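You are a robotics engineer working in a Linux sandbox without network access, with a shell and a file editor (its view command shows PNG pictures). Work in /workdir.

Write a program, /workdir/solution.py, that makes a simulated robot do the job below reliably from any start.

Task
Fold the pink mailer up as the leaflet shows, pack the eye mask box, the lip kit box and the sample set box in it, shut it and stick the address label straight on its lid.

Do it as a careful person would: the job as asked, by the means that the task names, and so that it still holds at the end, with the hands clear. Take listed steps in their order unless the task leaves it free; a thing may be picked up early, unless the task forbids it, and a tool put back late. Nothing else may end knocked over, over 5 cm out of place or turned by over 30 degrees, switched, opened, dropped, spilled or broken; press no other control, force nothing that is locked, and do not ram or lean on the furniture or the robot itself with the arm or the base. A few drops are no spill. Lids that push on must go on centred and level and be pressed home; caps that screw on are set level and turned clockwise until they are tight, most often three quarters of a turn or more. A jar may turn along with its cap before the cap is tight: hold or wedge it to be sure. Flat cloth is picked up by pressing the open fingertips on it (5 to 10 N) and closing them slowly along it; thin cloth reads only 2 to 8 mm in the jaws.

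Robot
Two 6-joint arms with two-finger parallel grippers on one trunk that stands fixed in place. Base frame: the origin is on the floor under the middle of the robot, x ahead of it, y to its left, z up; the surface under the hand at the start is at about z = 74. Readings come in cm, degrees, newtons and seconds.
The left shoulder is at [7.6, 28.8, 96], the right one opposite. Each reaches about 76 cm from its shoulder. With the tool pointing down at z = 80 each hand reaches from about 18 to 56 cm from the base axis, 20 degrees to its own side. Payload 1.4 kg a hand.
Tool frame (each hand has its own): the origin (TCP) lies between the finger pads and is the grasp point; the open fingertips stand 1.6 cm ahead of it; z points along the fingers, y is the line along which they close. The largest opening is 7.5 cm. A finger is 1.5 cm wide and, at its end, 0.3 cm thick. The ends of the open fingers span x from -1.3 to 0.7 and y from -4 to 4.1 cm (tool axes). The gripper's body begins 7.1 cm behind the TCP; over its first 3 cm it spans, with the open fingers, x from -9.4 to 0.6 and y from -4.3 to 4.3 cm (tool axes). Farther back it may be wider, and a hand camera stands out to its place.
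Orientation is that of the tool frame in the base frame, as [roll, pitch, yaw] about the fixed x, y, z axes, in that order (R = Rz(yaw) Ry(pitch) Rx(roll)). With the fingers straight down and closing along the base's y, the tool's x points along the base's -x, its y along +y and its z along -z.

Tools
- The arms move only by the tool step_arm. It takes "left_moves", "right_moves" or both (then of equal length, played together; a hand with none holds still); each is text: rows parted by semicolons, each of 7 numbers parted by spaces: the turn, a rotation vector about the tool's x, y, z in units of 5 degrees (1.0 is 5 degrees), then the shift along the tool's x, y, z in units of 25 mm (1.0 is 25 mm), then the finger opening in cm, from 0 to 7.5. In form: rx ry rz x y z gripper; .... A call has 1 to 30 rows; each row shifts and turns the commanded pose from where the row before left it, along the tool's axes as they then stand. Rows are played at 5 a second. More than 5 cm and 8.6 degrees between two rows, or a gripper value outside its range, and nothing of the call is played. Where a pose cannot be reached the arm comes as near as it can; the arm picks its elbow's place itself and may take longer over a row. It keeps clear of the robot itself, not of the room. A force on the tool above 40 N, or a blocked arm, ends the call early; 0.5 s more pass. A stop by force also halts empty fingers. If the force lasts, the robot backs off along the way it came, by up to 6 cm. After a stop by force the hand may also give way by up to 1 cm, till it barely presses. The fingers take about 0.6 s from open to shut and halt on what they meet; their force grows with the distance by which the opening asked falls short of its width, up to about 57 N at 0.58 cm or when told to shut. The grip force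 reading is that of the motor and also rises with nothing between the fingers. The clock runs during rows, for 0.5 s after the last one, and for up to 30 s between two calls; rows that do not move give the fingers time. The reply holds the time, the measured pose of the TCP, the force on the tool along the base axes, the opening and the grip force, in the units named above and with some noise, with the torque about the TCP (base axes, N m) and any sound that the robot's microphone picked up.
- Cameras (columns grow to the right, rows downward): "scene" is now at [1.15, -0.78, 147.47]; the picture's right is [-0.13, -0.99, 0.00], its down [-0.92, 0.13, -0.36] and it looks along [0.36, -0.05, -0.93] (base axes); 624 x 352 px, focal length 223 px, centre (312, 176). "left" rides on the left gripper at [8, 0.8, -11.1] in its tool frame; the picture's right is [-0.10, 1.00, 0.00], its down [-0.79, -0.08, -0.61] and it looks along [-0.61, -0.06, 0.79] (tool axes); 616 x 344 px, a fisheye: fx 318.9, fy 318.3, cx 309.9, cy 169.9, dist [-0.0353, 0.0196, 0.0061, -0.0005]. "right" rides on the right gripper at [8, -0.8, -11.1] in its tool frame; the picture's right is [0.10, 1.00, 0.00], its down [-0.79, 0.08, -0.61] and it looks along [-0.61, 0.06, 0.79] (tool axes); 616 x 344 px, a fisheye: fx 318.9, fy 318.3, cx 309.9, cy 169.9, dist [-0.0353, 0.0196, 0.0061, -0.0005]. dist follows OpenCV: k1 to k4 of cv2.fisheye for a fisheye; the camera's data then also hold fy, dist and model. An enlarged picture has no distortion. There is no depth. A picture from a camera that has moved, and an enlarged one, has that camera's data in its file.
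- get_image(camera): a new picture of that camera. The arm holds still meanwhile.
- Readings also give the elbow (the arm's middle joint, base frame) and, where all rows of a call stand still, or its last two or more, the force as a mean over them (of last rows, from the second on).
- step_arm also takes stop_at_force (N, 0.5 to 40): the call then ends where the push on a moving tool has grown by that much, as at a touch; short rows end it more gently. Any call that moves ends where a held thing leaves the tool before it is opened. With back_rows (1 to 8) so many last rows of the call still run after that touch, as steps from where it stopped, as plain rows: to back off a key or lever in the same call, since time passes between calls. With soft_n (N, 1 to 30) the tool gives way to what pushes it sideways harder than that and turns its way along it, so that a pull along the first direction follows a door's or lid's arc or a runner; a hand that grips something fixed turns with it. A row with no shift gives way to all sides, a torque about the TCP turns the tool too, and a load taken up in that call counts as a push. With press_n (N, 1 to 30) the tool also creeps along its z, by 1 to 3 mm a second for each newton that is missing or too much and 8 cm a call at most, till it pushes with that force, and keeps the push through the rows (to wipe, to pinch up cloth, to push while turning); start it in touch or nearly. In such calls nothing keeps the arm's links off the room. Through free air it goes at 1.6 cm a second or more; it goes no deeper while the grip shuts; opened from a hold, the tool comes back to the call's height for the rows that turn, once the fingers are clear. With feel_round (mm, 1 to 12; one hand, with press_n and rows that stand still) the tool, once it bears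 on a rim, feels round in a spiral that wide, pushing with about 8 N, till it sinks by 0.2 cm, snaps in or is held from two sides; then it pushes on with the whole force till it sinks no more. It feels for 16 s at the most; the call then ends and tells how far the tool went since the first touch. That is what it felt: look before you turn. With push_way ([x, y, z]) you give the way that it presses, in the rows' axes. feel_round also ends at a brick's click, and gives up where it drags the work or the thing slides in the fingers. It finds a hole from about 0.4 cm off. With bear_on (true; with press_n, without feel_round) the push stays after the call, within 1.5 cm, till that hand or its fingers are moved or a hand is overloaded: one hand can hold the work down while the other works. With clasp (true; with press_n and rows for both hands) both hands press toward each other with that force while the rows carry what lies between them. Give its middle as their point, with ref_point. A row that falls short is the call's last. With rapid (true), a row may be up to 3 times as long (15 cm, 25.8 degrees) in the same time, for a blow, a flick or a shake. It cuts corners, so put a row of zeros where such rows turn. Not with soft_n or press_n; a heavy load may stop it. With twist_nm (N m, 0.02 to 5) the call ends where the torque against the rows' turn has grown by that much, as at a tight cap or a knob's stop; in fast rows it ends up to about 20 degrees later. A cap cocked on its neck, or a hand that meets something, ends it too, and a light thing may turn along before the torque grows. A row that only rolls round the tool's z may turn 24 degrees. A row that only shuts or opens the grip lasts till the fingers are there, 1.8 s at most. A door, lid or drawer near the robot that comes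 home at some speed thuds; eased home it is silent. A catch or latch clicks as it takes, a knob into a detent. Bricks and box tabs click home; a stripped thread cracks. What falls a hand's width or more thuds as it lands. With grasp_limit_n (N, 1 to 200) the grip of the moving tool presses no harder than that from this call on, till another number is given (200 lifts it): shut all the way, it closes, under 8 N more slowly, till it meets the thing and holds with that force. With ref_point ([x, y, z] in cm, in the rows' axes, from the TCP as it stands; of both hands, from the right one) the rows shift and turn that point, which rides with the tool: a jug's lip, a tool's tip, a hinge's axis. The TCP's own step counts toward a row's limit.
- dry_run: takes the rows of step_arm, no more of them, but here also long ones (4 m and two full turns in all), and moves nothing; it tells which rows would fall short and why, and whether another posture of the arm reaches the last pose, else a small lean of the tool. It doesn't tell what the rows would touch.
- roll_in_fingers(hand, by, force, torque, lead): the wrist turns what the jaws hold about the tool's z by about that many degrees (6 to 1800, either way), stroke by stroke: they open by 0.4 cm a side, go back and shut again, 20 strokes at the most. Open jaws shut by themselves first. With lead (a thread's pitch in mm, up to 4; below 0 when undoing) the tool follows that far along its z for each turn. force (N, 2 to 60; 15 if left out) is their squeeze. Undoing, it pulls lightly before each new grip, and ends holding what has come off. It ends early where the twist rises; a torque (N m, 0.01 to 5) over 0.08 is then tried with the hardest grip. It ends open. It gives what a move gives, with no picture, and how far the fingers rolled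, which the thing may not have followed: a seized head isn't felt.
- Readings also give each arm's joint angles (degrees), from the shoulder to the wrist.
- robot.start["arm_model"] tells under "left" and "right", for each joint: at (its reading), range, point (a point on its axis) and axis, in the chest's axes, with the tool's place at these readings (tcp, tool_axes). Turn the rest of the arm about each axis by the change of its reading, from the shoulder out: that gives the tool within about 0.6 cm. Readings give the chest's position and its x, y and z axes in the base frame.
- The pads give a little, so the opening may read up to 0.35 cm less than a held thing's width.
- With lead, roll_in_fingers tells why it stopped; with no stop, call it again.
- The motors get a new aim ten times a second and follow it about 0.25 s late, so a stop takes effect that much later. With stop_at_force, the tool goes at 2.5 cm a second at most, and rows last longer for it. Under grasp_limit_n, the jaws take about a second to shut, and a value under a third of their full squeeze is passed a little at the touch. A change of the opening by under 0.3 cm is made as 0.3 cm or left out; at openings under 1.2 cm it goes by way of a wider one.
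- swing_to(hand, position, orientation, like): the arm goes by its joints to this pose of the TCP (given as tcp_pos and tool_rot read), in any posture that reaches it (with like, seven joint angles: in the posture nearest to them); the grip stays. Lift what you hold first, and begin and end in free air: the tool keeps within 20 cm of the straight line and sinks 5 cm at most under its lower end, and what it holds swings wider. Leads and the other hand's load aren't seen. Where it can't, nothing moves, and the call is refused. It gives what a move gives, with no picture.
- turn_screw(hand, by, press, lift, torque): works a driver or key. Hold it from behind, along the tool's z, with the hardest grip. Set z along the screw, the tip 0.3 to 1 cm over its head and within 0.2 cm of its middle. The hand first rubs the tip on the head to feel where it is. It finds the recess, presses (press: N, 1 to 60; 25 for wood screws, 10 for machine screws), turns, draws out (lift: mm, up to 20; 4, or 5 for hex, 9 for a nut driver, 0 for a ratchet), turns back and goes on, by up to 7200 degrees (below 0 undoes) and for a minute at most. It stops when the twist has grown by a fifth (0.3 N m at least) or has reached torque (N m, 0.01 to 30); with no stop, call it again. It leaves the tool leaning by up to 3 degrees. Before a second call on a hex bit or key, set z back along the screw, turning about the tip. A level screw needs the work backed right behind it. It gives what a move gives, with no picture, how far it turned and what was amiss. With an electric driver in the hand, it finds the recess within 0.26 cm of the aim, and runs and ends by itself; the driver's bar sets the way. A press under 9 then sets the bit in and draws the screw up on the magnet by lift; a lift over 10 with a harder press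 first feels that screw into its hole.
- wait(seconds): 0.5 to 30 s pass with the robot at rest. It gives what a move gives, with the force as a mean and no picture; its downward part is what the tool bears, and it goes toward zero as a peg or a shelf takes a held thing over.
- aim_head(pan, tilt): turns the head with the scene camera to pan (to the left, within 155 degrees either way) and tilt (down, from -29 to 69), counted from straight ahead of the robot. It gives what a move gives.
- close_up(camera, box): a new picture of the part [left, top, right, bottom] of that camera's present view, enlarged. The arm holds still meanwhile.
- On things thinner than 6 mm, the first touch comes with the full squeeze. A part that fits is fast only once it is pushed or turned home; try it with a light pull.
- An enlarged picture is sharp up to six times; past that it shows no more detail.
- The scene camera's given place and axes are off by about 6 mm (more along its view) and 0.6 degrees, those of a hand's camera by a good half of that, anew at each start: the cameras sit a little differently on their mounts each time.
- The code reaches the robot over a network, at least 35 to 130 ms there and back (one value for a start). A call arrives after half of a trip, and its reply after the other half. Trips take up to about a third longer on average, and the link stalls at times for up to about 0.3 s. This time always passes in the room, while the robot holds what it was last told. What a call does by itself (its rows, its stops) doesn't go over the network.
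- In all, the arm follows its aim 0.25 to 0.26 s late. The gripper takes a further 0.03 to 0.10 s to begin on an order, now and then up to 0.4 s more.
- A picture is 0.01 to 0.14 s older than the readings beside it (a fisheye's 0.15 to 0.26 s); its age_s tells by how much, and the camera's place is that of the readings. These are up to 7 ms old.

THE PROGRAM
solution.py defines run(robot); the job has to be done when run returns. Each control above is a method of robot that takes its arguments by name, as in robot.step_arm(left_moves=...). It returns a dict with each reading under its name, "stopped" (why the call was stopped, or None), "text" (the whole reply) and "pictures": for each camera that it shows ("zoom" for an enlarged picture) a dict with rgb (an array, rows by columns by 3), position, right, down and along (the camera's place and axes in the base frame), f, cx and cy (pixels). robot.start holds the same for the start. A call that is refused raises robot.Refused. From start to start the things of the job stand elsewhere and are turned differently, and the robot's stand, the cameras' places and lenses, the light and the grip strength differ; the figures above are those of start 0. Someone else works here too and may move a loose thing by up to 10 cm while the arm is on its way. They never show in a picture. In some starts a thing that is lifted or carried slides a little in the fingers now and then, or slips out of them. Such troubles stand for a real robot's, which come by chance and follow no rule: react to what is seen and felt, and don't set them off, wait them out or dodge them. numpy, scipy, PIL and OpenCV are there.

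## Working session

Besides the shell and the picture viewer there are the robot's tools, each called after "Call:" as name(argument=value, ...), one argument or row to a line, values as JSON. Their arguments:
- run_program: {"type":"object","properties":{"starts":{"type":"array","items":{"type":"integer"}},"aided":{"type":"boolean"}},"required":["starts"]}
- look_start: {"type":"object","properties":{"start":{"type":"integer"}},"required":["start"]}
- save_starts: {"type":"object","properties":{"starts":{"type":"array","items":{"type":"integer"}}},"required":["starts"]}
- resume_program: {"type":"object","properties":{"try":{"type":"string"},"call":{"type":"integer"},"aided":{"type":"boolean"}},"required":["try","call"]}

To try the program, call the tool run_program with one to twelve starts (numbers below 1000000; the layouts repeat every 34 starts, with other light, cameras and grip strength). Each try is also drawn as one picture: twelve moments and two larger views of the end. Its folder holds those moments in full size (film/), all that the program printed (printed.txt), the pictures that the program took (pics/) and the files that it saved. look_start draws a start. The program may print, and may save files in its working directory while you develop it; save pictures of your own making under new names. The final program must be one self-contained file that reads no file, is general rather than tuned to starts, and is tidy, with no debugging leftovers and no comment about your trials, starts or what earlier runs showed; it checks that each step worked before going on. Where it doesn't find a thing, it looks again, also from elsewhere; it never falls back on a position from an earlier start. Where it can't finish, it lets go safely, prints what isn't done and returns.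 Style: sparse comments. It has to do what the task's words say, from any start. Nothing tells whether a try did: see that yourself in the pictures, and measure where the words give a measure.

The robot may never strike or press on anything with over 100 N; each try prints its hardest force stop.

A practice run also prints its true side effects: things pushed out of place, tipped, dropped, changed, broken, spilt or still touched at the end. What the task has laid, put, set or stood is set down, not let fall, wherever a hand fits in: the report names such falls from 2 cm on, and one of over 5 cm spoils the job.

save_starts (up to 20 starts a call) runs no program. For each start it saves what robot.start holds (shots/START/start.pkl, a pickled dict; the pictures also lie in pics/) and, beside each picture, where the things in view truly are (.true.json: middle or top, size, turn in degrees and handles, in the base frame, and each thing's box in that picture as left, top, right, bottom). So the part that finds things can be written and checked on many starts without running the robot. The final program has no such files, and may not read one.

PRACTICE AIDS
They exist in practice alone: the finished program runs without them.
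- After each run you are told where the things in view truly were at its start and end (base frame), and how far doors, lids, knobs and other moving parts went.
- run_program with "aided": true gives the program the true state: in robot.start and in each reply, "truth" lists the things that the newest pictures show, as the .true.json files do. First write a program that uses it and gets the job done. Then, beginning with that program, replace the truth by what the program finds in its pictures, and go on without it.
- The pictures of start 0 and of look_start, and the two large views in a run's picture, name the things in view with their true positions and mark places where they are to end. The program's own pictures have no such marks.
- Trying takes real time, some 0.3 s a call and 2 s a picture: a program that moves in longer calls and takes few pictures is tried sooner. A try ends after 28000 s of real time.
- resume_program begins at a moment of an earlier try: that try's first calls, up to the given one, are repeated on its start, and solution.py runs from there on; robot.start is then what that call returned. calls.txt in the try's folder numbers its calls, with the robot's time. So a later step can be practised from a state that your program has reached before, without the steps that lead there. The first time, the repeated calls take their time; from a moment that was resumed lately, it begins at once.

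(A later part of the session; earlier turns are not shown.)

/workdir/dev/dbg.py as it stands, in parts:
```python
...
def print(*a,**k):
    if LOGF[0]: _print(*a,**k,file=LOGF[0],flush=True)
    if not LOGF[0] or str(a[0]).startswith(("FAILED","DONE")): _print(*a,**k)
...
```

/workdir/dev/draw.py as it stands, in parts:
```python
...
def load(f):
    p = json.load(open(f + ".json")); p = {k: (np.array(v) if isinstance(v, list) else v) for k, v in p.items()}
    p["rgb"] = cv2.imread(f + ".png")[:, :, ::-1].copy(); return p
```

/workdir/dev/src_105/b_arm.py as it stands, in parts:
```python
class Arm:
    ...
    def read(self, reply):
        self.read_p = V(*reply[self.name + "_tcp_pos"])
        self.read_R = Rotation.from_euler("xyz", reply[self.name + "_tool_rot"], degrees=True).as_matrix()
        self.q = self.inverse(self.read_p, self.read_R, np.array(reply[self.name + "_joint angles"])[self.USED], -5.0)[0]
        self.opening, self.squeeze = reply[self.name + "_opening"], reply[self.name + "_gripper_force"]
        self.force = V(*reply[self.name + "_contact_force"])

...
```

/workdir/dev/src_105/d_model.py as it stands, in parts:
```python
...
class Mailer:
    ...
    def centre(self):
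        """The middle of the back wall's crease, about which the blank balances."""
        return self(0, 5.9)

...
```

```bash
cd /workdir && sed -n '/STEP fold_wings/,/STEP stick/p' runs/107_start106/log.txt | cut -c1-230; tail -32 runs/106_start106/calls.txt | cut -c1-170; ls runs/106_start106/pics | tail -8
```

```text
STEP fold_wings
   LOOK 242 (39.0,3.5,-90) moved [-0. -0.] 0 share 0.71/150 err [-0.4  -0.21] 0 z0.0 tilt0 back=89/89 lid=-0/-1 wingL=1 wingR=-9/-12 tuck=-0/-0 | 
   plan wings [39.    3.49] -90 1.8
   wing -1 0.68
   PEEK 249 pinched M=([39.4,3.7,74.2],-89.0,0) back=89.9 earBL=89.5 earBR=89.5 innerL=96.3 topL=82.9 topR=81.1 wingL=172 wingR=-3.8
   wing 1 0.68
   PEEK 255 pinched M=([39.4,3.4,74.1],-89.0,0) back=90.3 earBR=89.5 innerR=98.1 outerR=89.6 topL=83 topR=81.2 wingL=172 wingR=172.0
SAVED fold_wings call 257 t 556.3
STEP tuck_in
   LOOK 260 (43.1,6.7,-79) moved [ 1.1 -0.3] -3 share 0.45/70 err [-0.38 -0.22] -0 z0.4 tilt2 lid=52/49 tuck=-0/-0 wingL=105/103 | front~=92
   NOTE 264 stopped in row 1 (left hand): the held thing left the tool; the commanded pose is now the measured one
   PEEK 266 astride M=([43.7,6.9,74.1],-81.0,0) back~=91 earBR=89.5 earFR=89.5 front~=90 innerR=98.1 lid=52 outerR=89.6 topL=83 topR=81.2 tuck=115.2 wingL=103.2 wingR=172.0
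   PEEK 268 low M=([44.1,6.7,74.2],-82.0,0) back~=93 earBR=89.5 earFR=89.5 front~=89 innerR=98.1 lid=67.2 outerR=89.6 topL=83 topR=81.2 tuck=115.2 wingL=103.2 wingR=172.0
   PEEK 270 in M=([44.0,6.7,74.2],-82.0,0) back=91.2 earBR=89.5 earFR=89.5 front=89.4 innerR=98.1 lid=67.2 outerR=89.6 topR=81.2 tuck=103.8 wingR=172.0
   LOOK 271 (43.6,6.6,-82) moved [ 0.4 -0.1] -3 share 0.51/71 err [-0.44 -0.13] 0 z0.1 tilt0 lid=73/67 | 
   rim 272 0.95 M=([44.0,6.7,74.2],-82.0,0) back=91.2 earBR=89.5 earFR=89.5 front=89.4 innerR=98.1 lid=67.2 outerR=89.6 topR=81.2 tuck=103.8 wingR=172.0
   PEEK 275 held M=([43.9,6.7,74.1],-82.0,0) back~=92 earBR=89.5 earFR=89.5 front~=90 innerL=96.3 innerR=98.1 lid=66.9 outerR=89.7 topL=83 topR=81.2 wingL=103.2 wingR=172.0
   PEEK 277 free M=([43.9,6.7,74.1],-82.0,0) back~=92 earBR=89.5 earFR=89.5 front~=90 innerL=96.3 innerR=98.1 lid=65.1 outerR=89.6 topL=83 topR=81.2 wingL=103.2 wingR=142.2
   PEEK 281 pressed M=([43.8,6.7,74.1],-82.0,0) back=91.2 earBL=89.5 earFL=89.5 front=89.2 innerL=96.3 lid=91.2 outerL=89.6 topL=83 tuck=88.4 wingL=103.1
   LOOK 284 (43.4,6.5,-82) moved [-0.2 -0.1] 0 share 0.74/123 err [-0.43 -0.21] 0 z0.0 tilt0  | back~=90 earBL=89.5 front~=90
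   lid 286 45 0.13 M=([43.8,6.7,74.1],-82.0,0) back=91.1 earBR=89.5 earFR=89.5 front=89.2 innerR=98.1 lid=90.8 outerR=89.6 topR=81.2 tuck=88.8 wingR=171.9
   rim 288 0.85 M=([43.8,6.7,74.1],-82.0,0) back~=90 earBL=89.5 earFL=89.5 front~=90 innerL=96.3 outerL=89.6 topL=83 wingL=103.1
SAVED tuck_in call 288 t None
STEP stick_label
223 539.1 s step_arm
224 540.5 s step_arm
225 540.7 s close_up
226 541.0 s close_up
227 545.9 s step_arm
228 546.0 s close_up
229 547.7 s step_arm
230 549.0 s step_arm
231 551.6 s step_arm
232 551.8 s close_up
233 552.9 s step_arm
234 553.8 s swing_to
235 558.9 s step_arm
236 562.2 s step_arm
237 563.7 s step_arm
238 565.9 s step_arm
239 567.0 s step_arm
240 569.7 s step_arm
241 573.0 s step_arm
242 574.5 s step_arm
243 577.1 s wait
244 579.2 s step_arm
245 584.1 s step_arm
246 584.2 s close_up
247 584.6 s close_up
248 587.0 s step_arm
249 591.7 s step_arm
250 595.0 s step_arm
251 596.0 s step_arm
252 597.9 s step_arm
253 598.8 s swing_to
254 605.5 s step_arm
268_zoom.json
268_zoom.png
272_zoom.json
272_zoom.png
287_zoom.json
287_zoom.png
288_zoom.json
288_zoom.png
```

```bash
cd /workdir && for f in runs/09[0-9]_*/log.txt runs/10[0-9]_*/log.txt; do a=$(grep -E "PEEK [0-9]+ free" $f | grep -oE "wing[LR]=[0-9.]+" | tr '\n' ' '); b=$(grep -E "^   lid [0-9]" $f | grep -oE "wing[LR]=[0-9.]+" | tr '\n' ' '); c=$(grep -E "PEEK [0-9]+ pressed" $f | tail -1| grep -oE "wing[LR]=[0-9.]+" | tr '\n' ' '); [ -n "$a" ] && echo "$(dirname $f | cut -d/ -f2) free: $a pressed: $c end: $b"; done; grep -n "left over" runs/107_start106/log.txt; sed -n '/STEP pack/,/STEP fold/p' runs/107_start106/log.txt | cut -c1-150
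```

```text
090_start11 free: wingL=103 wingR=103.3  pressed: wingL=103.0  end: wingR=103.3 wingR=103.3 
090_start13 free: wingL=103.1 wingR=103.3  pressed: wingL=103.1  end: wingR=103.3 wingR=103.3 
090_start14 free: wingL=103.1 wingR=103.3  pressed: wingL=103.1  end: wingR=103.3 
090_start17 free: wingL=103.2 wingR=103.3  pressed: wingL=103.1  end: wingR=103.3 
090_start18 free: wingL=103.1 wingR=103.3  pressed: wingL=103.1  end: wingR=103.3 wingR=103.3 
090_start19 free: wingL=103.1 wingR=103.4  pressed: wingL=103.1  end: wingR=103.3 wingR=103.3 
090_start3 free: wingL=103.1 wingR=103.3  pressed: wingL=103.1  end: wingR=103.3 
095_start0 free: wingL=103.2 wingR=103.3  pressed: wingL=103.2  end: wingR=103.3 
095_start20 free: wingL=103.2 wingR=103.3  pressed: wingL=103.2  end: wingR=103.3 
095_start23 free: wingL=103.2 wingR=142.6  pressed: wingL=103.2  end: wingR=171.9 
095_start32 free: wingL=103.1 wingR=103.3  pressed: wingL=103.1  end: wingR=103.3 
095_start33 free: wingL=103.1 wingR=103.3  pressed: wingL=103.1  end: wingR=103.3 
095_start39 free: wingL=103.1 wingR=103.3  pressed: wingL=103.1  end: wingR=103.3 
095_start45 free: wingL=103.1 wingR=103.3  pressed: wingL=103.1  end: wingR=103.3 
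095_start46 free: wingL=103.2 wingR=103.3  pressed: wingL=103.2  end: wingR=103.3 
105_start21 free: wingL=103.1 wingR=103.4  pressed: wingL=103.1  end: wingR=103.3 
105_start22 free: wingL=103.1 wingR=103.3  pressed: wingL=103.1  end: wingR=103.3 
105_start24 free: wingL=103.1 wingR=103.4  pressed: wingL=103.1  end: wingR=103.3 
105_start25 free: wingL=103.1 wingR=103.3  pressed: wingL=103.1  end: wingR=103.3 
105_start26 free: wingL=103.1 wingR=103.3  pressed: wingL=103.1  end: wingR=103.3 
105_start27 free: wingL=103.1 wingR=103.3  pressed: wingL=103.1  end: wingR=103.3 
105_start30 free: wingL=103.1 wingR=103.3  pressed: wingL=103.1  end: wingR=103.3 
105_start50 free: wingL=103 wingR=103.3  pressed: wingL=103.0  end: wingR=103.3 
105_start62 free: wingL=103 wingR=103.3  pressed: wingL=103.0  end: wingR=103.3 
105_start63 free: wingL=103.1 wingR=103.3  pressed: wingL=103.1  end: wingL=103.1 wingR=103.3 
105_start65 free: wingL=103.2 wingR=103.3  pressed: wingL=103.2  end: wingR=103.3 
105_start71 free: wingL=103.1 wingR=103.3  pressed: wingL=103.1  end: wingR=103.3 
107_start106 free: wingL=103.2 wingR=142.2  pressed: wingL=103.1  end: wingR=171.9 
107_start108 free: wingL=103.1 wingR=103.3  pressed: wingL=103.1 wingR=103.3  end: wingL=103.1 wingR=103.3 
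116:   left over eye mask box 0.0 [ 65.7  -16.49   0.74]
117:   left over lip kit box 0.23 [6.97 2.1  0.82]
118:   left over sample set box 0.95 [1.38 2.76 0.83]
STEP pack
   LOOK 198 (39.0,3.5,-91) moved [ 0. -0.] -0 share 0.74/155 err [-0.36 -0.21] 0 z0.0 tilt0 lid=-0 wingL=1/-1 wingR=-10/-12 tuck=0 | back~=89 earBL=89
   find eye mask box 1.0
   carton [ 39.63 -44.13  74.8 ] 0 [ 41.56 -44.81  74.8 ] -1 0.99
   carton [ 41.56 -44.81  74.8 ] -1 [ 41.33 -44.44  74.8 ] 1 0.99
   held 5.11 5.2 7.9
   held 5.11 5.2 8.3
   held 5.11 5.2 8.5
   LOOK 212 (39.0,3.5,-90) moved [-0.1 -0. ] 1 share 0.75/157 err [-0.45 -0.23] 1 z0.0 tilt0 lid=0 wingL=0/-1 wingR=-9/-12 tuck=0 | back~=90 earBL=89.
   find lip kit box 0.98
   carton [ 51.8  -43.74  74.85] 0 [ 53.82 -44.18  74.85] -1 0.95
   carton [ 53.82 -44.18  74.85] -1 [ 53.61 -44.14  74.85] -1 1.0
   held 4.14 4.2 7.3
   held 4.14 4.2 7.7
   held 4.14 4.2 7.3
   LOOK 226 (39.0,3.5,-90) moved [0.1 0. ] 0 share 0.78/164 err [-0.4  -0.22] -0 z0.0 tilt0 lid=0 wingL=1/-1 wingR=-10/-12 tuck=-0 | back~=88 earBL=89
   find sample set box 0.99
   carton [ 50.33 -51.56  74.85] -5 [ 51.18 -51.62  74.85] 2 1.0
   held 4.54 4.6 12.2
   held 4.54 4.6 11.8
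   held 4.54 4.6 11.1
   LOOK 239 (39.0,3.5,-90) moved [-0.  0.] 0 share 0.76/160 err [-0.4 -0.2] 0 z0.0 tilt0 lid=0 wingL=1/-1 wingR=-9/-12 tuck=-0 | back~=88 earBL=89.6 f
   left over eye mask box 0.0 [ 65.7  -16.49   0.74]
   left over lip kit box 0.23 [6.97 2.1  0.82]
   left over sample set box 0.95 [1.38 2.76 0.83]
SAVED pack call 240 t None
STEP fold_wings
```

```bash
cd /workdir && cat src/e_gcartons.py src/c_view.py; grep -h "left over sample" runs/09[0-9]_*/log.txt runs/10[0-9]_*/log.txt | awk '{print $6,$7,$8,$9}' | tr '\n' ';'
```

```text
class Carton(namedtuple("Carton", "name centre yaw")):
    """One of the boxes to pack; its yaw is that of its long side."""
    # size; colour as log red and log blue over green, beyond the table's; tolerance; least brightness
    KINDS = {"eye mask box": (V(9.2, 5.2, 1.6), V(-0.42, 0.01), V(0.25, 0.25), -0.9),
             "lip kit box": (V(8.2, 4.2, 1.7), V(0.9, 0.05), V(0.43, 0.3), -1.6),
             "sample set box": (V(7.0, 4.6, 1.7), V(0.065, -0.125), V(0.08, 0.07), -0.3)}

    @property
    def size(self):
        return self.KINDS[self.name][0]

    @property
    def block(self):
        return Block(self.centre, rz(self.yaw), self.size / 2)

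    def points(self, shares):
        return self.centre + (np.asarray(shares) * self.size / 2) @ rz(self.yaw).T

    def rim(self):
        return self.points([(a, b, 0) for a in np.linspace(-1, 1, 7) for b in np.linspace(-1, 1, 5)])


def match_carton(view, plan, like, name, base):
    """The carton's pose on a plan of how like it (-1 to 1) each spot is, and how well (up to 1) it matches."""
    size, like = Carton.KINDS[name][0], like.astype(np.float32)
    grid = np.stack(np.meshgrid(*[np.arange(-7.2, 7.3, 0.4)] * 2), -1)
    best = (-np.inf,)
    for yaw in range(0, 180, 9):
        beyond = (np.abs(grid @ rz(yaw)[:2, :2]) - size[:2] / 2).max(-1)
        inside, around = beyond < 0, np.abs(beyond - 1.6) < 0.5
        shape = np.float32(inside / inside.sum() - 0.5 * around / around.sum())
        _, score, _, cell = cv2.minMaxLoc(cv2.matchTemplate(like, shape, cv2.TM_CCORR))
        best = max(best, (score, *(plan.xy(cell) + 7.2), yaw))
    close = np.linalg.norm(plan.points[..., :2] - best[1:3], axis=-1) < 8
    points, like = plan.points[close], like[close]
    # The sides show too: a ray meets the carton if it does so at any depth.
    depths = points + (points - view.eye) * np.linspace(0, size[2], 4)[:, None, None] / (view.eye[2] - base - size[2])

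    def outside(x):
        return (np.abs((depths[..., :2] - x[:2]) @ rz(10 * x[2])[:2, :2]) - size[:2] / 2).max(-1)

    start = V(*best[1:3], best[3] / 10)
    x = minimize(lambda x: like @ np.tanh(outside(x).min(0) / 0.35), start, method="Nelder-Mead",
                 options=dict(initial_simplex=start + np.r_[[np.zeros(3)], 0.6 * np.eye(3)], xatol=0.02, fatol=0.1)).x
    inside, around = like[outside(x)[0] < -0.2] > 0, like[np.abs(outside(x).min(0) - 1) < 0.5] > 0
    share = inside.sum() / max(len(inside), 1) - around.sum() / max(len(around), 1)
    return Carton(name, V(*x[:2], base + size[2] / 2), 10 * x[2]), share


def find_carton(view, name, table):
    """Find a carton anywhere on the table by its colour."""
    size, colour, tolerance, darkest = Carton.KINDS[name]
    plan = Plan(view, TABLE + size[2], (8, 84), (-68, 30), 0.4)
    red, blue, light = table_colour(view)
    off = np.hypot((plan.red - red - colour[0]) / tolerance[0], (plan.blue - blue - colour[1]) / tolerance[1])
    like = np.clip(3 * (1 - off), -1, 1)
    like[plan.light - light < darkest] = -1
    like[~plan.seen | ((plan.light - light < -0.6) & (like < 0))] = 0
    like[(np.abs(plan.points - table.centre) > table.half + 3)[..., :2].any(-1)] = -1
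    return match_carton(view, plan, like, name, TABLE)


def refit_carton(view, carton):
    """Fit a carton near its known place, by whatever colour it has there against its surroundings."""
    base = carton.centre[2] - carton.size[2] / 2
    plan = Plan(view, base + carton.size[2], *[(c - 11, c + 11) for c in carton.centre[:2]], 0.4)
    colour = cv2.medianBlur(np.stack([plan.light, 4 * plan.red, 4 * plan.blue], -1), 3)
    beyond = (np.abs((plan.points - carton.centre) @ rz(carton.yaw)) - carton.size / 2)[..., :2].max(-1)
    parts = plan.seen & (beyond < -0.5), plan.seen & (np.abs(beyond - 2) < 0.8)
    if min(map(np.sum, parts)) < 30:
        return carton, 0.0
    own, ground = (np.median(colour[part], 0) for part in parts)
    contrast = np.linalg.norm(own - ground)
    if contrast < 0.15:
        return carton, 0.0
    along = (colour - ground) @ (own - ground) / contrast ** 2
    aside = np.linalg.norm(colour - ground - along[..., None] * (own - ground), axis=-1) / contrast
    like = np.clip(3 * (along - np.maximum(aside, 0.45)), -1, 1)
    like = cv2.morphologyEx(np.float32(like * plan.seen), cv2.MORPH_CLOSE, np.ones((3, 3), np.uint8))
    return match_carton(view, plan, like, carton.name, base)


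class View:
    """A picture with its camera's corrected pose."""

    def __init__(self, pic, rig, arm=None):
        self.pic, self.rig, self.arm = pic, rig, arm
        self.rgb = cv2.GaussianBlur(pic["rgb"].astype(np.float32), (0, 0), 0.8) + 6
        self.light = np.log(self.rgb[..., 1])
        self.red = np.log(self.rgb[..., 0]) - self.light
        self.blue = np.log(self.rgb[..., 2]) - self.light
        self.size = V(*self.rgb.shape[1::-1])
        self.given = V(*pic["position"]), np.array([pic["right"], pic["down"], pic["along"]], float)
        self.arms = np.vstack([other.outline() for other in rig.arms.values() if other is not arm])
        if arm:
            self.q, self.opening = arm.q, arm.opening
            self.mount = (self.given[0] - arm.read_p) @ arm.read_R, self.given[1] @ arm.read_R
        self.place()

    def pose(self, error):
        if not self.arm:
            eye, axes = self.given
            return eye + error[:3] @ axes, turn(error[3:]).T @ axes
        p, R = self.arm.true_pose(self.q, error)
        return p + R @ (self.mount[0] + error[12:15]), self.mount[1] @ turn(error[15:]).T @ R.T

    def place(self, error=None, slip=np.zeros(6)):
        """Set the camera's pose from the calibration and a small slip of this one picture."""
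        if error is None:
            error = self.arm.error if self.arm else self.rig.head_error
        eye, axes = self.pose(error)
        self.eye, self.axes = eye + slip[:3], axes @ turn(slip[3:]).T

    def pose_jacobian(self, error):
        eye, axes = self.pose(error)
        moved = [self.pose(error + 0.1 * e) for e in np.eye(len(error))]
        return np.array([np.r_[p - eye, rotvec(a.T @ axes)] for p, a in moved]).T / 0.1

    def px(self, points):
        d, pic = (np.asarray(points, float) - self.eye) @ self.axes.T, self.pic
        if pic.get("model") == "fisheye":
            r = np.hypot(d[..., 0], d[..., 1]) + 1e-9
            t = np.arctan2(r, d[..., 2])
            scale = t * np.polyval(np.r_[pic["dist"][::-1], 1], t * t) / r
        else:
            scale = 1 / np.maximum(d[..., 2], 1e-3)
        return d[..., :2] * scale[..., None] * (pic["f"], pic.get("fy", pic["f"])) + (pic["cx"] - 0.5, pic["cy"] - 0.5)

    def rays(self, px):
        pic = self.pic
        d = (np.asarray(px, float) + 0.5 - (pic["cx"], pic["cy"])) / (pic["f"], pic.get("fy", pic["f"]))
        depth = np.ones(d.shape[:-1])
        if pic.get("model") == "fisheye":
            r = t = np.linalg.norm(d, axis=-1) + 1e-9
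            for _ in range(6):
                t = r / np.polyval(np.r_[pic["dist"][::-1], 1], t * t)
            depth = r / np.tan(t)
        return np.concatenate([d, depth[..., None]], -1) @ self.axes

    def on_level(self, px, z):
        rays = self.rays(px)
        return self.eye + rays * ((z - self.eye[2]) / np.minimum(rays[..., 2:], -1e-6))

    def sees(self, points, border=3):
        px = self.px(points)
        ahead = (points - self.eye) @ self.axes[2] > 2
        return ahead & (px > border).all(-1) & (px < self.size - 1 - border).all(-1)

    def hidden(self, points):
        """Which of the points lie behind an arm."""
        sight, out = points - self.eye, np.zeros(points.shape[:-1], bool)
        length = np.linalg.norm(sight, axis=-1)
        for sphere in self.arms:
            centre = sphere[:3] - self.eye
            along = np.clip(sight @ centre / length, 0, length)
            out |= centre @ centre - along * (2 * sight @ centre / length - along) < sphere[3] ** 2
        return out

    def sample(self, image, px):
        px = px.astype(np.float32)
        return cv2.remap(image, px[..., 0], px[..., 1], cv2.INTER_LINEAR, borderMode=cv2.BORDER_REPLICATE)

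    def gradient(self, points, normal):
        """How the picture's coordinate along each normal grows as the point moves."""
        return np.stack([((self.px(points + 0.01 * e) - self.px(points - 0.01 * e)) * normal).sum(-1) / 0.02
                         for e in np.eye(3)], -1)


0.54 [56.23 8.93 0.7;0.62 [61.44 8.34 0.84];0.7 [56.21 7.03 0.74];0.72 [50.15 13.24 0.9;1.0 [-0.69 2.08 0.82];0.71 [54.91 16.26 0.88];0.95 [-0.17 2.21 0.84];0.89 [-0.36 2.41 0.84];0.77 [54.05 19.73 0.76];0.66 [61.05 10.13 0.74];0.67 [61.39 4.75 0.74];1.0 [-0.69 2.13 0.85];0.98 [-0.79 2.12 0.82];0.62 [56.65 6.67 0.66];0.69 [52.07 3.75 0.7;1.0 [-0.15 2.6 0.82];1.0 [-0.29 1.78 0.83];0.68 [51.53 12.89 0.76];1.0 [-0.44 1.64 0.82];0.62 [60.28 16.46 0.76];0.73 [45.96 12.36 0.88];0.64 [61.36 11.16 0.86];0.72 [61.83 10.44 0.79];0.69 [61.23 10.08 0.73];1.0 [-0.08 1.65 0.82];0.99 [-0.19 2.21 0.81];1.0 [-0.09 2.31 0.83];0.95 [1.38 2.76 0.83];0.75 [61.34 14.21 0.76];
```

```bash
cd /workdir && ls runs/105_start21 | grep -v "^fit" ; ls runs/105_start21/pics | head -5; grep -h "calibrated" runs/107_*/log.txt; python - <<'P'
import glob,re,numpy as np
for f in sorted(glob.glob('runs/09[05]_*/log.txt')+glob.glob('runs/10[57]_*/log.txt')):
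    L=open(f).read().split('\n'); out=[]
    for i,l in enumerate(L):
        m=re.match(r'   carton \[(.*?)\] (\S+) \[(.*?)\]',l)
        if m and not L[i-1].startswith('   carton'):
            a=np.array(m[1].split(),float); b=np.array(m[3].split(),float); out.append("(%.1f,%.1f)"%tuple((b-a)[:2]))
    print(f.split('/')[1],' '.join(out))
P
```

```text
calls.txt
choose_places.pkl
clamp_walls.pkl
clear_cartons.pkl
crease_back_wall.pkl
fetch_blank.pkl
film
film.png
fold_wings.pkl
left_side.pkl
log.txt
pack.pkl
pics
printed.txt
raise_front_wall.pkl
right_side.pkl
solution.py
stick_label.pkl
survey.pkl
tuck_in.pkl
000_left.json
000_left.png
000_right.json
000_right.png
000_scene.json
   calibrated 0.76 8 [ 0.54 -0.58  0.14  0.26 -0.61 -4.39] [ 1.41 -0.26 -0.48  1.79  3.9  -2.75]
   calibrated 0.63 8 [ 0.12 -0.43  0.16  1.42 -1.28 -0.85] [ 0.25 -0.42  0.53  2.56  1.39 -0.63]
090_start10 (0.1,-0.0) (-0.1,-0.1) (0.1,0.4)
090_start11 (-0.2,0.1) (-0.4,0.4) (-0.2,0.1) (-0.4,0.1) (-0.2,0.4) (-0.5,0.5)
090_start12 (-0.6,-0.2) (-0.8,-0.1)
090_start13 (0.1,0.3) (0.3,0.3) (10.0,10.2) (0.1,0.2) (0.2,0.2) (0.2,0.2) (0.5,0.4)
090_start14 (-0.1,-0.2) (-0.1,-0.1) (-0.2,-0.2) (-0.1,-0.1) (0.0,0.0)
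090_start15 (-0.1,0.1) (0.0,-0.1) (-0.3,0.3)
090_start16 (0.2,-0.2) (0.2,-0.2) (0.0,0.0) (0.5,1.3)
090_start17 (0.3,0.6) (-0.1,-0.0) (-0.2,0.4) (0.2,0.1) (0.0,0.0) (0.2,0.2) (0.0,0.2)
090_start18 (-0.1,0.1) (0.0,0.1) (-0.1,-0.0) (0.0,-0.1) (-0.1,0.2) (0.1,0.2)
090_start19 (0.1,-0.1) (0.0,-0.1) (-0.3,-0.3) (-0.0,-0.2) (-0.2,-0.5) (0.2,-0.2)
090_start3 (-0.1,0.1) (-0.1,0.3) (-0.3,0.4) (-0.1,0.2) (-0.1,0.3) (-0.2,0.7)
090_start5 (-0.3,0.1) (-0.1,-0.1) (-0.1,0.2)
095_start0 (0.0,-0.1) (-0.4,0.2) (0.1,0.2) (0.2,-0.2) (-0.2,0.5)
095_start20 (-0.2,0.2) (-0.3,0.0) (-0.4,-0.2) (0.0,-0.1) (-0.3,-0.1)
095_start23 (-0.2,0.3) (0.2,0.6) (1.2,0.2) (1.1,0.4) (1.8,-0.0)
095_start28 (0.3,-0.3) (-3.0,0.1) (-0.2,0.7)
095_start29 (-0.3,-0.0) (-0.3,-0.1) (-0.1,-0.1)
095_start31 (0.1,-0.1) (-0.1,-0.2) (0.0,0.1)
095_start32 (0.1,-0.2) (0.0,-0.1) (0.1,-0.3) (0.0,-0.1) (0.0,-0.2)
095_start33 (-0.3,-0.0) (0.0,-0.2) (-0.3,-0.1) (0.1,-0.2) (0.0,0.1)
095_start37 (0.1,0.0) (-0.1,0.3) (-0.2,0.3)
095_start39 (-0.2,-0.1) (-0.2,0.1) (-0.0,0.1) (-0.1,-0.1) (0.2,0.1) (-0.3,0.0)
095_start45 (0.2,0.4) (0.4,0.4) (0.1,0.5) (0.2,0.2) (0.4,0.4) (0.2,0.4)
095_start46 (-0.4,-0.0) (-0.3,0.5) (-0.5,0.1) (-0.6,0.0) (-0.4,0.2)
105_start21 (0.0,0.0) (0.2,-0.4) (0.1,-0.2) (-0.2,0.1) (0.1,-0.2) (0.3,-0.2) (0.2,0.0)
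105_start22 (0.1,0.2) (-0.0,-0.3) (0.2,-0.2) (-0.1,-0.1) (0.0,0.0) (0.0,-0.0)
105_start24 (-0.5,-0.2) (-0.3,-0.1) (-0.7,-0.2) (-0.5,-0.0) (-0.3,-0.0)
105_start25 (0.1,-0.1) (0.1,0.3) (0.1,0.4) (0.0,0.2) (0.4,0.3) (0.2,0.4)
105_start26 (-0.2,-0.3) (-0.2,-0.1) (0.3,-0.2) (-0.2,-0.1) (-0.4,-0.1)
105_start27 (-0.2,-0.1) (0.0,0.1) (-0.3,-0.1) (-0.1,-0.2) (-0.0,-0.2) (-0.3,-0.2)
105_start30 (-0.3,-0.2) (-0.7,-0.3) (-0.4,-0.2) (-0.5,-0.6) (-0.1,-0.4)
105_start50 (-0.0,-0.1) (0.0,0.0) (-0.0,-0.1) (-0.1,0.6) (-0.1,-0.0) (0.2,-0.2) (0.4,0.4)
105_start62 (0.0,-0.3) (-0.2,-0.4) (-0.2,-0.5) (-0.1,-0.2) (0.1,-0.0) (-0.0,0.2)
105_start63 (0.0,-0.3) (-0.2,0.0) (-0.1,0.0) (0.0,0.1) (0.1,-0.1) (-0.3,-0.8)
105_start65 (-0.0,0.0) (-0.1,-0.4) (-0.2,0.2) (-0.0,0.4) (-0.0,-0.2) (-0.1,-0.2) (-0.3,-0.0)
105_start71 (-0.3,-0.1) (-0.0,0.0) (-0.2,0.1) (0.0,0.0) (-0.2,-0.0) (0.0,0.0) (0.2,0.1)
107_start106 (0.1,-0.8) (0.1,-0.7) (0.2,-0.9) (-0.3,0.3) (1.9,-0.7) (2.0,-0.4) (0.9,-0.1)
107_start108 (-0.4,0.2) (-0.4,0.2) (-0.4,0.5) (-0.6,-0.1) (0.7,-0.2) (-0.7,0.2)
```

```bash
cd /workdir && cat dev/env.py; python - <<'P'
import sys; sys.path.insert(0,'dev')
from env import *
for r in ('107_start106','095_start23'):
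  for s in ('survey','clear_cartons','right_side'):
    j,n=load(f'runs/{r}/{s}.pkl',None)
    print(r,s,n,j.right.error,j.rig.head_error,{k[:3]:c.centre[:2] for k,c in j.cartons.items()})
P
sed -n '/STEP clear/,/STEP fetch/p' runs/107_start106/log.txt | grep -v held| cut -c1-150; ls runs/107_start106/pics | tr '\n' ' ' | cut -c1-1500
```

```text
import glob
for f in sorted(glob.glob('/workdir/src/[a-y]_*.py')): exec(compile(open(f).read(),f,'exec'))
exec(open('/workdir/dev/dbg.py').read())
def fresh(s=21): return Job(Fake(pickle.load(open(f'/workdir/shots/{s}/start.pkl','rb'))))
def picfile(run,n):
    calls=[int(l.split()[0]) for l in open(f'/workdir/runs/{run}/calls.txt') if l.split()[-1] in('get_image','close_up')]
    fs=[f for f in sorted(glob.glob(f'/workdir/runs/{run}/pics/*.png')) if '/000_' not in f]
    return dict(zip(calls[::-1],fs[::-1]))[n]
def pic(run,n):
    f=picfile(run,n); d=json.load(open(f[:-4]+'.json')); d['rgb']=cv2.imread(f)[:,:,::-1].copy(); return d
107_start106 survey 26 [ 1.41 -0.26 -0.48  1.79  3.9  -2.75  0.26  0.22 -0.02 -0.5  -0.39  0.    0.06  0.23  0.53 -0.09 -0.06 -0.1 ] [ 0.17  0.82 -0.23 -0.25  0.15  0.2 ] {'eye': array([ 45.78, -43.16]), 'lip': array([ 28.83, -38.55]), 'sam': array([ 51.31, -26.59])}
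107_start106 clear_cartons 61 [ 1.41 -0.26 -0.48  1.79  3.9  -2.75  0.26  0.22 -0.02 -0.5  -0.39  0.    0.06  0.23  0.53 -0.09 -0.06 -0.1 ] [ 0.17  0.82 -0.23 -0.25  0.15  0.2 ] {'eye': array([ 40. , -44.6]), 'lip': array([ 52. , -44.1]), 'sam': array([ 50. , -51.8])}
107_start106 right_side 196 [ 1.41 -0.26 -0.48  1.79  3.9  -2.75  0.26  0.22 -0.02 -0.5  -0.39  0.    0.06  0.23  0.53 -0.09 -0.06 -0.1 ] [ 0.17  0.82 -0.23 -0.25  0.15  0.2 ] {'eye': array([ 40. , -44.6]), 'lip': array([ 52. , -44.1]), 'sam': array([ 50. , -51.8])}
095_start23 survey 26 [ 1.83 -0.97  0.14 -0.82  3.78  4.73 -0.22  0.04 -0.12 -0.22 -0.47  0.    0.12  0.01  0.05 -0.03 -0.04  0.02] [ 0.19  0.45 -0.15 -0.95 -0.03 -0.39] {'eye': array([ 34.59, -30.37]), 'lip': array([ 35.83, -44.37]), 'sam': array([ 49.6 , -28.64])}
095_start23 clear_cartons 42 [ 1.83 -0.97  0.14 -0.82  3.78  4.73 -0.22  0.04 -0.12 -0.22 -0.47  0.    0.12  0.01  0.05 -0.03 -0.04  0.02] [ 0.19  0.45 -0.15 -0.95 -0.03 -0.39] {'eye': array([ 47. , -38.6]), 'lip': array([ 35.83, -44.37]), 'sam': array([ 47. , -47.3])}
095_start23 right_side 188 [ 1.83 -0.97  0.14 -0.82  3.78  4.73 -0.22  0.04 -0.12 -0.22 -0.47  0.    0.12  0.01  0.05 -0.03 -0.04  0.02] [ 0.19  0.45 -0.15 -0.95 -0.03 -0.39] {'eye': array([ 47. , -38.6]), 'lip': array([ 35.83, -44.37]), 'sam': array([ 47. , -47.3])}
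STEP clear_cartons
   carton [ 45.78 -43.16  74.8 ] 129 [ 45.88 -43.95  74.8 ] 128 1.0
   find eye mask box 1.0
   carton [ 45.2  -43.33  74.8 ] 134 [ 45.27 -44.07  74.8 ] 134 1.0
   carton [ 28.83 -38.55  74.85] 135 [ 29.07 -39.48  74.85] 135 1.0
   carton [ 51.31 -26.59  74.85] 77 [ 51.03 -26.29  74.85] 74 0.99
SAVED clear_cartons call 61 t 113.9
STEP fetch_blank
000_left.json 000_left.png 000_right.json 000_right.png 000_scene.json 000_scene.png 004_scene.json 004_scene.png 005_zoom.json 005_zoom.png 006_zoom.json 006_zoom.png 007_zoom.json 007_zoom.png 008_zoom.json 008_zoom.png 009_zoom.json 009_zoom.png 010_zoom.json 010_zoom.png 011_scene.json 011_scene.png 012_zoom.json 012_zoom.png 015_right.json 015_right.png 017_right.json 017_right.png 020_right.json 020_right.png 024_left.json 024_left.png 026_left.json 026_left.png 029_left.json 029_left.png 031_zoom.json 031_zoom.png 034_right.json 034_right.png 045_zoom.json 045_zoom.png 048_right.json 048_right.png 058_right.json 058_right.png 069_right.json 069_right.png 080_zoom.json 080_zoom.png 084_zoom.json 084_zoom.png 085_right.json 085_right.png 090_right.json 090_right.png 099_zoom.json 099_zoom.png 104_zoom.json 104_zoom.png 109_zoom.json 109_zoom.png 110_zoom.json 110_zoom.png 118_zoom.json 118_zoom.png 121_zoom.json 121_zoom.png 126_zoom.json 126_zoom.png 132_zoom.json 132_zoom.png 137_zoom.json 137_zoom.png 141_zoom.json 141_zoom.png 145_zoom.json 145_zoom.png 153_zoom.json 153_zoom.png 155_zoom.json 155_zoom.png 160_zoom.json 160_zoom.png 162_zoom.json 162_zoom.png 166_zoom.json 166_zoom.png 171_zoom.json 171_zoom.png 176_zoom.json 176_zoom.png 177_zoom.json 177_zoom.png 180_zoom.json 180_zoom.png 182_zoom.json 182_zoom.png 185_left.json 185_left.png 191_left.json 191_left.png 196_left.json 196_left.png 202_left.json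 202_left.png 206_zoom.json 206_zoom.png 208_zoom.json 20
```

```bash
cd /workdir && python - <<'P'
import json,glob,numpy as np
np.set_printoptions(precision=2,suppress=True)
for r in ('107_start106','095_start23'):
  for f in sorted(glob.glob(f'runs/{r}/pics/*_right.json')):
    d=json.load(open(f))
    if d['position'][1]<-24: print(r,f[-14:],np.array(d['position']),np.array(d['along']))
P
cat src/e_fit.py
```

```text
107_start106 000_right.json [ 19.22 -29.39 106.63] [ 0.62  0.05 -0.79]
107_start106 034_right.json [ 37.97 -34.21  90.4 ] [ 0.54 -0.56 -0.63]
107_start106 048_right.json [ 36.64 -35.33  90.32] [ 0.6  -0.51 -0.61]
107_start106 058_right.json [ 20.1  -30.33  90.22] [ 0.61 -0.5  -0.62]
107_start106 069_right.json [ 48.81 -39.3   89.08] [ 0.18  0.82 -0.54]
107_start106 236_right.json [ 20.1  -44.72  82.61] [ 0.99  0.05 -0.13]
107_start106 238_right.json [ 22.16 -45.3   82.58] [ 0.99  0.04 -0.13]
107_start106 251_right.json [ 32.52 -44.56  82.77] [ 0.99  0.06 -0.14]
107_start106 253_right.json [ 34.28 -44.71  82.82] [ 0.99  0.04 -0.13]
107_start106 267_right.json [ 35.85 -51.33  87.39] [ 0.91 -0.03 -0.41]
Matches = namedtuple("Matches", "panel points normal offset scale plain tried")


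def edge_matches(view, m, reach):
    """The model's visible edges and how far from them (px) the picture shows them, within reach (cm)."""
    k = EDGES[:, 0].astype(int)
    Rs, ts = m.Rs[k], m.ts[k]
    facing = np.sign(((view.eye - ts) * Rs[:, :, 2]).sum(1))
    points = np.einsum("nij,nj->ni", Rs, np.c_[EDGES[:, 1:3], CARD / 2 * (1 + facing)]) + ts
    outward = np.einsum("nij,nj->ni", Rs[:, :, :2], EDGES[:, 3:5])
    sight = points - view.eye
    dist = np.linalg.norm(sight, axis=1)
    across = np.cross(sight, np.cross(outward, Rs[:, :, 2]))
    across *= (np.sign((across * outward).sum(1)) / (np.linalg.norm(across, axis=1) + 1e-9))[:, None]
    ok = view.sees(points) & (np.abs((Rs[:, :, 2] * sight).sum(1)) > 0.12 * dist)
    ok &= m.first_hit(view.eye, points - 0.15 * outward, k)[1] > 1 - 0.25 / dist
    ok &= np.maximum(*[m.first_hit(view.eye, points + s * across, k)[0] for s in (0.35, 0.7)]) < 0
    if not ok.any():
        return None
    k, points, across, dist = k[ok], points[ok], across[ok], dist[ok]
    px = view.px(points)
    along = view.px(points + 0.1 * np.cross(outward, Rs[:, :, 2])[ok]) - px
    normal = along[:, ::-1] * (1, -1) / (np.linalg.norm(along, axis=1)[:, None] + 1e-9)
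    normal *= np.sign((normal * (view.px(points + 0.1 * across) - px)).sum(1))[:, None]
    scale = view.pic["f"] / dist
    span = np.clip(reach * scale, 2.5, 45)[:, None]
    steps = np.arange(-int(span.max()) - 6, int(span.max()) + 7)
    line = px[:, None] + steps[None, :, None] * normal[:, None]
    red, light = view.sample(view.red, line), view.sample(view.light, line)
    inside = (line > 0).all(2) & (line < view.size - 1).all(2)
    s = steps[4:-4]
    slope = red[:, 3:-5] - red[:, 5:-3]
    good = (red[:, :-8] - red[:, 8:] > 0.14) & (np.abs(light[:, :-8] - light[:, 8:]) < 0.45)
    good &= (np.abs(s) <= span) & inside[:, :-8] & inside[:, 8:]
    score = np.where(good, slope * np.exp(-0.5 * (s / span) ** 2), 0)
    row, j = np.arange(len(k)), np.clip(score.argmax(1), 1, len(s) - 2)
    a, b, c = slope[row, j - 1], slope[row, j], slope[row, j + 1]
    found = (score[row, j] > 0.03) & (b >= a) & (b >= c)
    offset = s[j] + np.clip(0.5 * (a - c) / np.minimum(a - 2 * b + c, -1e-6), -0.5, 0.5)
    plain = ~view.hidden(points)
    return Matches(k[found], points[found], normal[found], offset[found], scale[found], plain[found], plain.sum())


def fingertip(view, k):
    """Where a hand's camera shows the end of an open finger against the pink card, or None."""
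    p, R = view.arm.true_pose(view.q)
    x, y = np.round(view.px(p + R @ V(0.6, k * 3.9, 1.62))).astype(int) - 28
    patch = cv2.resize(view.rgb[y:y + 56, x:x + 56, 0], None, fx=4, fy=4, interpolation=cv2.INTER_CUBIC)
    finger, ground = np.percentile(patch[-24:], 15), np.median(patch[:40])
    if np.percentile(view.red[y:y + 20, x + 8:x + 48], 5) < 0.15:
        return None
    count, labels, stats, _ = cv2.connectedComponentsWithStats((patch < (finger + ground) / 2).astype(np.uint8))
    if count < 2 or ground < 1.7 * finger:
        return None
    rows, columns = np.nonzero(labels == 1 + stats[1:, cv2.CC_STAT_AREA].argmax())
    top = rows.min()
    end = columns[rows < top + 12]
    around = patch[max(0, top - 40):max(1, top - 12), max(0, end.min() - 24):end.max() + 24]
    if top < 30 or rows.max() < len(patch) - 1 or np.ptp(end) > 48 or around.min() < 0.8 * ground:
        return None
    return V(x, y) + (V(end.mean(), top) - 1.5) / 4


def calibrate_camera(arm, views):
    """Fit the hand camera's mount to the fingertips: the arm's errors and their information matrix."""
    info = np.diag(arm.SPREAD ** -2.0)
    seen = {k: [px for px in (fingertip(view, k) for view in views) if px is not None] for k in (-1, 1)}
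    seen = {k: np.median(px, 0) for k, px in seen.items() if px}
    if not seen:
        return arm.error, info

    def misses(error):
        views[0].place(error)
        p, R = arm.true_pose(views[0].q, error)
        return np.concatenate([views[0].px(p + R @ V(0.6, k * 3.9, 1.62)) - px for k, px in seen.items()])

    miss = misses(arm.error)
    J = np.stack([misses(arm.error + 0.1 * e) - miss for e in np.eye(len(info))], 1) / 0.1
    info = info + J.T @ J
    return arm.error - np.linalg.solve(info, J.T @ miss), info


Fit = namedtuple("Fit", "mailer share count spread")


def fit_mailer(views, start, shift=1.5, spin=4.0, free=None, priors=None, lift=0.0,
               reaches=(2.5, 1.8, 1.2, 0.8, 0.5, 0.35)):
    """Fit the mailer's pose and its free creases {name: spread} to the views.

    With priors {arm or None: (mean, information)}, the calibration of those cameras is fitted too.
    """
    free, priors = free or {}, priors or {}
    creases = [NAMES.index(name) for name in free]
    slips = [V(.1, .1, .1, .2, .2, .2) if view.arm else V(.03, .03, .03, .02, .02, .02) for view in views]
    spread = np.r_[shift, shift, 0.03 + lift, 0.1 + 4 * lift, 0.1 + 4 * lift, spin, list(free.values()), np.concatenate(slips)]
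    own, first, blocks = 6 + len(free), len(spread), {}
    for key, (mean, _) in priors.items():
        blocks[key], first = slice(first, first + len(mean)), first + len(mean)
    info, x = np.zeros((first, first)), np.zeros(first)
    info[:len(spread), :len(spread)] = np.diag(spread ** -2.0)
    for key, block in blocks.items():
        info[block, block] = priors[key][1]
    camera = [view.pose_jacobian(priors[view.arm][0]) if view.arm in priors else None for view in views]

    def state():
        for i, view in enumerate(views):
            error = priors[view.arm][0] + x[blocks[view.arm]] if view.arm in priors else None
            view.place(error, x[own + 6 * i:own + 6 * i + 6])
        angles = {name: start[name] + change for name, change in zip(free, x[6:])}
        return Mailer(turn(x[3:6]) @ start.R, start.t + x[:3], {**start.angles, **angles})

    for reach in reaches:
        m, rows, found = state(), [], []
        for i, view in enumerate(views):
            e = edge_matches(view, m, reach)
            if not e or not len(e.panel):
                continue
            g = view.gradient(e.points, e.normal)
            J = np.zeros((len(g), len(x)))
            J[:, :6] = np.c_[g, np.radians(np.cross(e.points - m.t, g))]
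            for j, c in enumerate(creases):
                J[:, 6 + j] = np.radians(np.cross(e.points - m.pivots[c], g) @ m.axes[c]) * CARRIES[c, e.panel]
            J[:, own + 6 * i:own + 6 * i + 6] = moved = -np.c_[g, np.radians(np.cross(e.points - view.eye, g))]
            if camera[i] is not None:
                J[:, blocks[view.arm]] = moved @ camera[i]
            rows.append(J)
            found.append((e.offset, e.scale, e.plain, [e.tried]))
        if not rows:
            return Fit(start, 0.0, 0, dict(free))
        J = np.vstack(rows)
        offset, scale, plain, tried = map(np.concatenate, zip(*found))
        step = np.zeros(len(x))
        for _ in range(6):
            weight = 1 / (1 + ((offset - J @ step) / np.maximum(0.35 * reach * scale, 1.2)) ** 2) ** 2
            weight /= 1.5 ** 2 + (0.12 * scale) ** 2
            H = J.T @ (J * weight[:, None]) + info
            step = np.linalg.solve(H, J.T @ (weight * offset) - info @ x)
        x += step
    m = state()
    for key, block in blocks.items():
        if key:
            key.error = priors[key][0] + x[block]
        else:
            views[0].rig.head_error = priors[key][0] + x[block]
    close = np.abs(offset - J @ step) < np.maximum(1.5, 0.15 * scale)
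    return Fit(m, (close & plain).sum() / max(tried.sum(), 20), int(close.sum()), dict(zip(free, np.sqrt(np.diag(np.linalg.inv(H)))[6:])))


class Plan:
    """The view warped onto a level plane, as seen from straight above."""

    def __init__(self, view, z, x_range, y_range, step):
        xs, ys = np.arange(*x_range, step), np.arange(*y_range, step)
        self.origin, self.step = V(xs[0], ys[0]), step
        self.points = np.stack([*np.meshgrid(xs, ys), np.full((len(ys), len(xs)), z)], -1)
        self.seen = view.sees(self.points, 1)
        px = view.px(self.points)
        self.red, self.blue, self.light = (view.sample(image, px) for image in (view.red, view.blue, view.light))

    def xy(self, cell):
        return self.origin + self.step * np.asarray(cell, float)


def table_colour(view):
    plan = Plan(view, TABLE, (25, 60), (-45, 30), 1.0)
    grey = plan.seen & (np.abs(plan.red) < 0.2) & (np.abs(plan.blue) < 0.25) & (plan.light > 4.2)
    return [np.median(image[grey]) for image in (plan.red, plan.blue, plan.light)]


def pinkness(view):
    """1 where the picture shows pink card, -1 where it shows something else and 0 where it is too dark to tell."""
    red, blue, light = table_colour(view)
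    pink = (view.red - red > 0.2) & (view.red - red < 0.9) & (view.blue - blue > -0.08)
    return np.where(pink, 1, np.where(view.light > light - 0.5, -1, 0)).astype(np.float32)


def find_blank(view):
    """Coarse pose of the flat blank and the share of it that shows pink."""
    plan = Plan(view, TABLE + CARD, (-10, 100), (-65, 70), 0.5)
    evidence = view.sample(pinkness(view), view.px(plan.points)) * plan.seen
    grid = np.stack(np.meshgrid(*[np.arange(-31, 31.1, 0.5)] * 2), -1)
    best = (-np.inf,)
    for yaw in range(-180, 180, 3):
        shape = (panel_at(grid @ rz(yaw)[:2, :2]) >= 0).astype(np.float32)
        _, score, _, cell = cv2.minMaxLoc(cv2.matchTemplate(evidence, shape, cv2.TM_CCORR))
        best = max(best, (score / shape.sum(), *(plan.xy(cell) + 31), yaw))
    return Mailer.lying(*best[1:]), best[0]


class Silhouette:
    """Rates a mailer by the pink that it covers (cm2) and by the corrugated cut edges that it runs along (cm)."""

    def __init__(self, view, m):
        self.view, depth = view, np.linalg.norm(m.centre - view.eye)
        evidence = cv2.resize(pinkness(view), None, fx=0.5, fy=0.5, interpolation=cv2.INTER_AREA)
        rays = view.rays(np.stack(np.meshgrid(*[np.arange(0, n, 8) + 4 for n in view.size]), -1))
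        behind = cv2.resize(np.uint8(view.hidden(view.eye + 1.2 * depth * rays)), evidence.shape[::-1])
        self.evidence = np.where((behind > 0) & (evidence < 0), 0, evidence) * (2 * depth / view.pic["f"]) ** 2
        grey, kernel = np.log(view.pic["rgb"].mean(-1, dtype=np.float32) + 20), np.ones((5, 5), np.uint8)
        dashes = [cv2.dilate(cv2.morphologyEx(grey, op, kernel), kernel[:3, :3]) for op in (cv2.MORPH_TOPHAT, cv2.MORPH_BLACKHAT)]
        self.dashes = cv2.GaussianBlur(np.clip(np.minimum(*dashes) / 0.15 - 0.4, 0, 1), (0, 0), 1.2)

    def cover(self, outlines):
        mask = np.zeros(self.evidence.shape, np.uint8)
        for outline in np.split(np.round(4 * self.view.px(outlines)).astype(np.int32), CORNERS[1:-1]):
            cv2.fillPoly(mask, [outline], 1, shift=3)
        return self.evidence[mask > 0].sum()

    def cuts(self, m, crease):
        edges = EDGES[(EDGES[:, 5] < 0) & CARRIES[NAMES.index(crease), EDGES[:, 0].astype(int)]]
        k, eye = edges[:, 0].astype(int), self.view.eye
        points = np.einsum("nij,nj->ni", m.Rs[k], np.c_[edges[:, 1:3], np.full(len(k), CARD / 2)]) + m.ts[k]
        facing = (np.einsum("nij,nj->ni", m.Rs[k, :, :2], edges[:, 3:5]) * (eye - points)).sum(1) > 15
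        shown = facing & self.view.sees(points) & (m.first_hit(eye, points, k)[1] > 0.995)
        return 0.6 * self.view.sample(self.dashes, self.view.px(points)[None])[0] @ shown

    def best_angle(self, m, crease, spread):
        """The mailer with that crease at its likeliest angle."""
        def score(change):
            bent = m.bent(**{crease: m[crease] + change})
            return 0.3 * self.cover(bent.outlines()) + 2 * self.cuts(bent, crease) - 0.4 * (change / spread) ** 2

        return m.bent(**{crease: m[crease] + max(np.linspace(-3.5, 3.5, 29) * spread, key=score)})

    def best_place(self, m):
        """The mailer shifted and turned on the table till it covers the pink best."""
        corners, x = m.outlines() - m.centre, np.zeros(3)
        for step, count in ((3.5, 3), (1.6, 2), (0.7, 2)):
            x = max(x + step * np.mgrid[[slice(-count, count + 1)] * 3].reshape(3, -1).T * (1, 1, 3.5),
                    key=lambda x: self.cover(m.centre + V(*x[:2], 0) + corners @ rz(x[2]).T))
        return m.placed(m.centre + V(*x[:2], 0), rz(x[2]) @ m.R)


def fit_creases(views, m, shift, spin, free, lift):
    """Fit the mailer, and again from where a scan in the first view puts its looser creases."""
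    fit = fit_mailer(views, m, shift, spin, free, lift=lift)
    loose = [name for name in NAMES if free.get(name, 0) >= 4]
    if not loose:
        return fit
    silhouette, m = Silhouette(views[0], m), Mailer(fit.mailer.R, fit.mailer.t, m.angles)
    for name in loose:
        m = silhouette.best_angle(m, name, free[name])
    return fit_mailer(views, m, shift, spin, {name: min(spread, 3) for name, spread in free.items()}, lift=lift, reaches=(1.2, 0.8, 0.5, 0.35))
```

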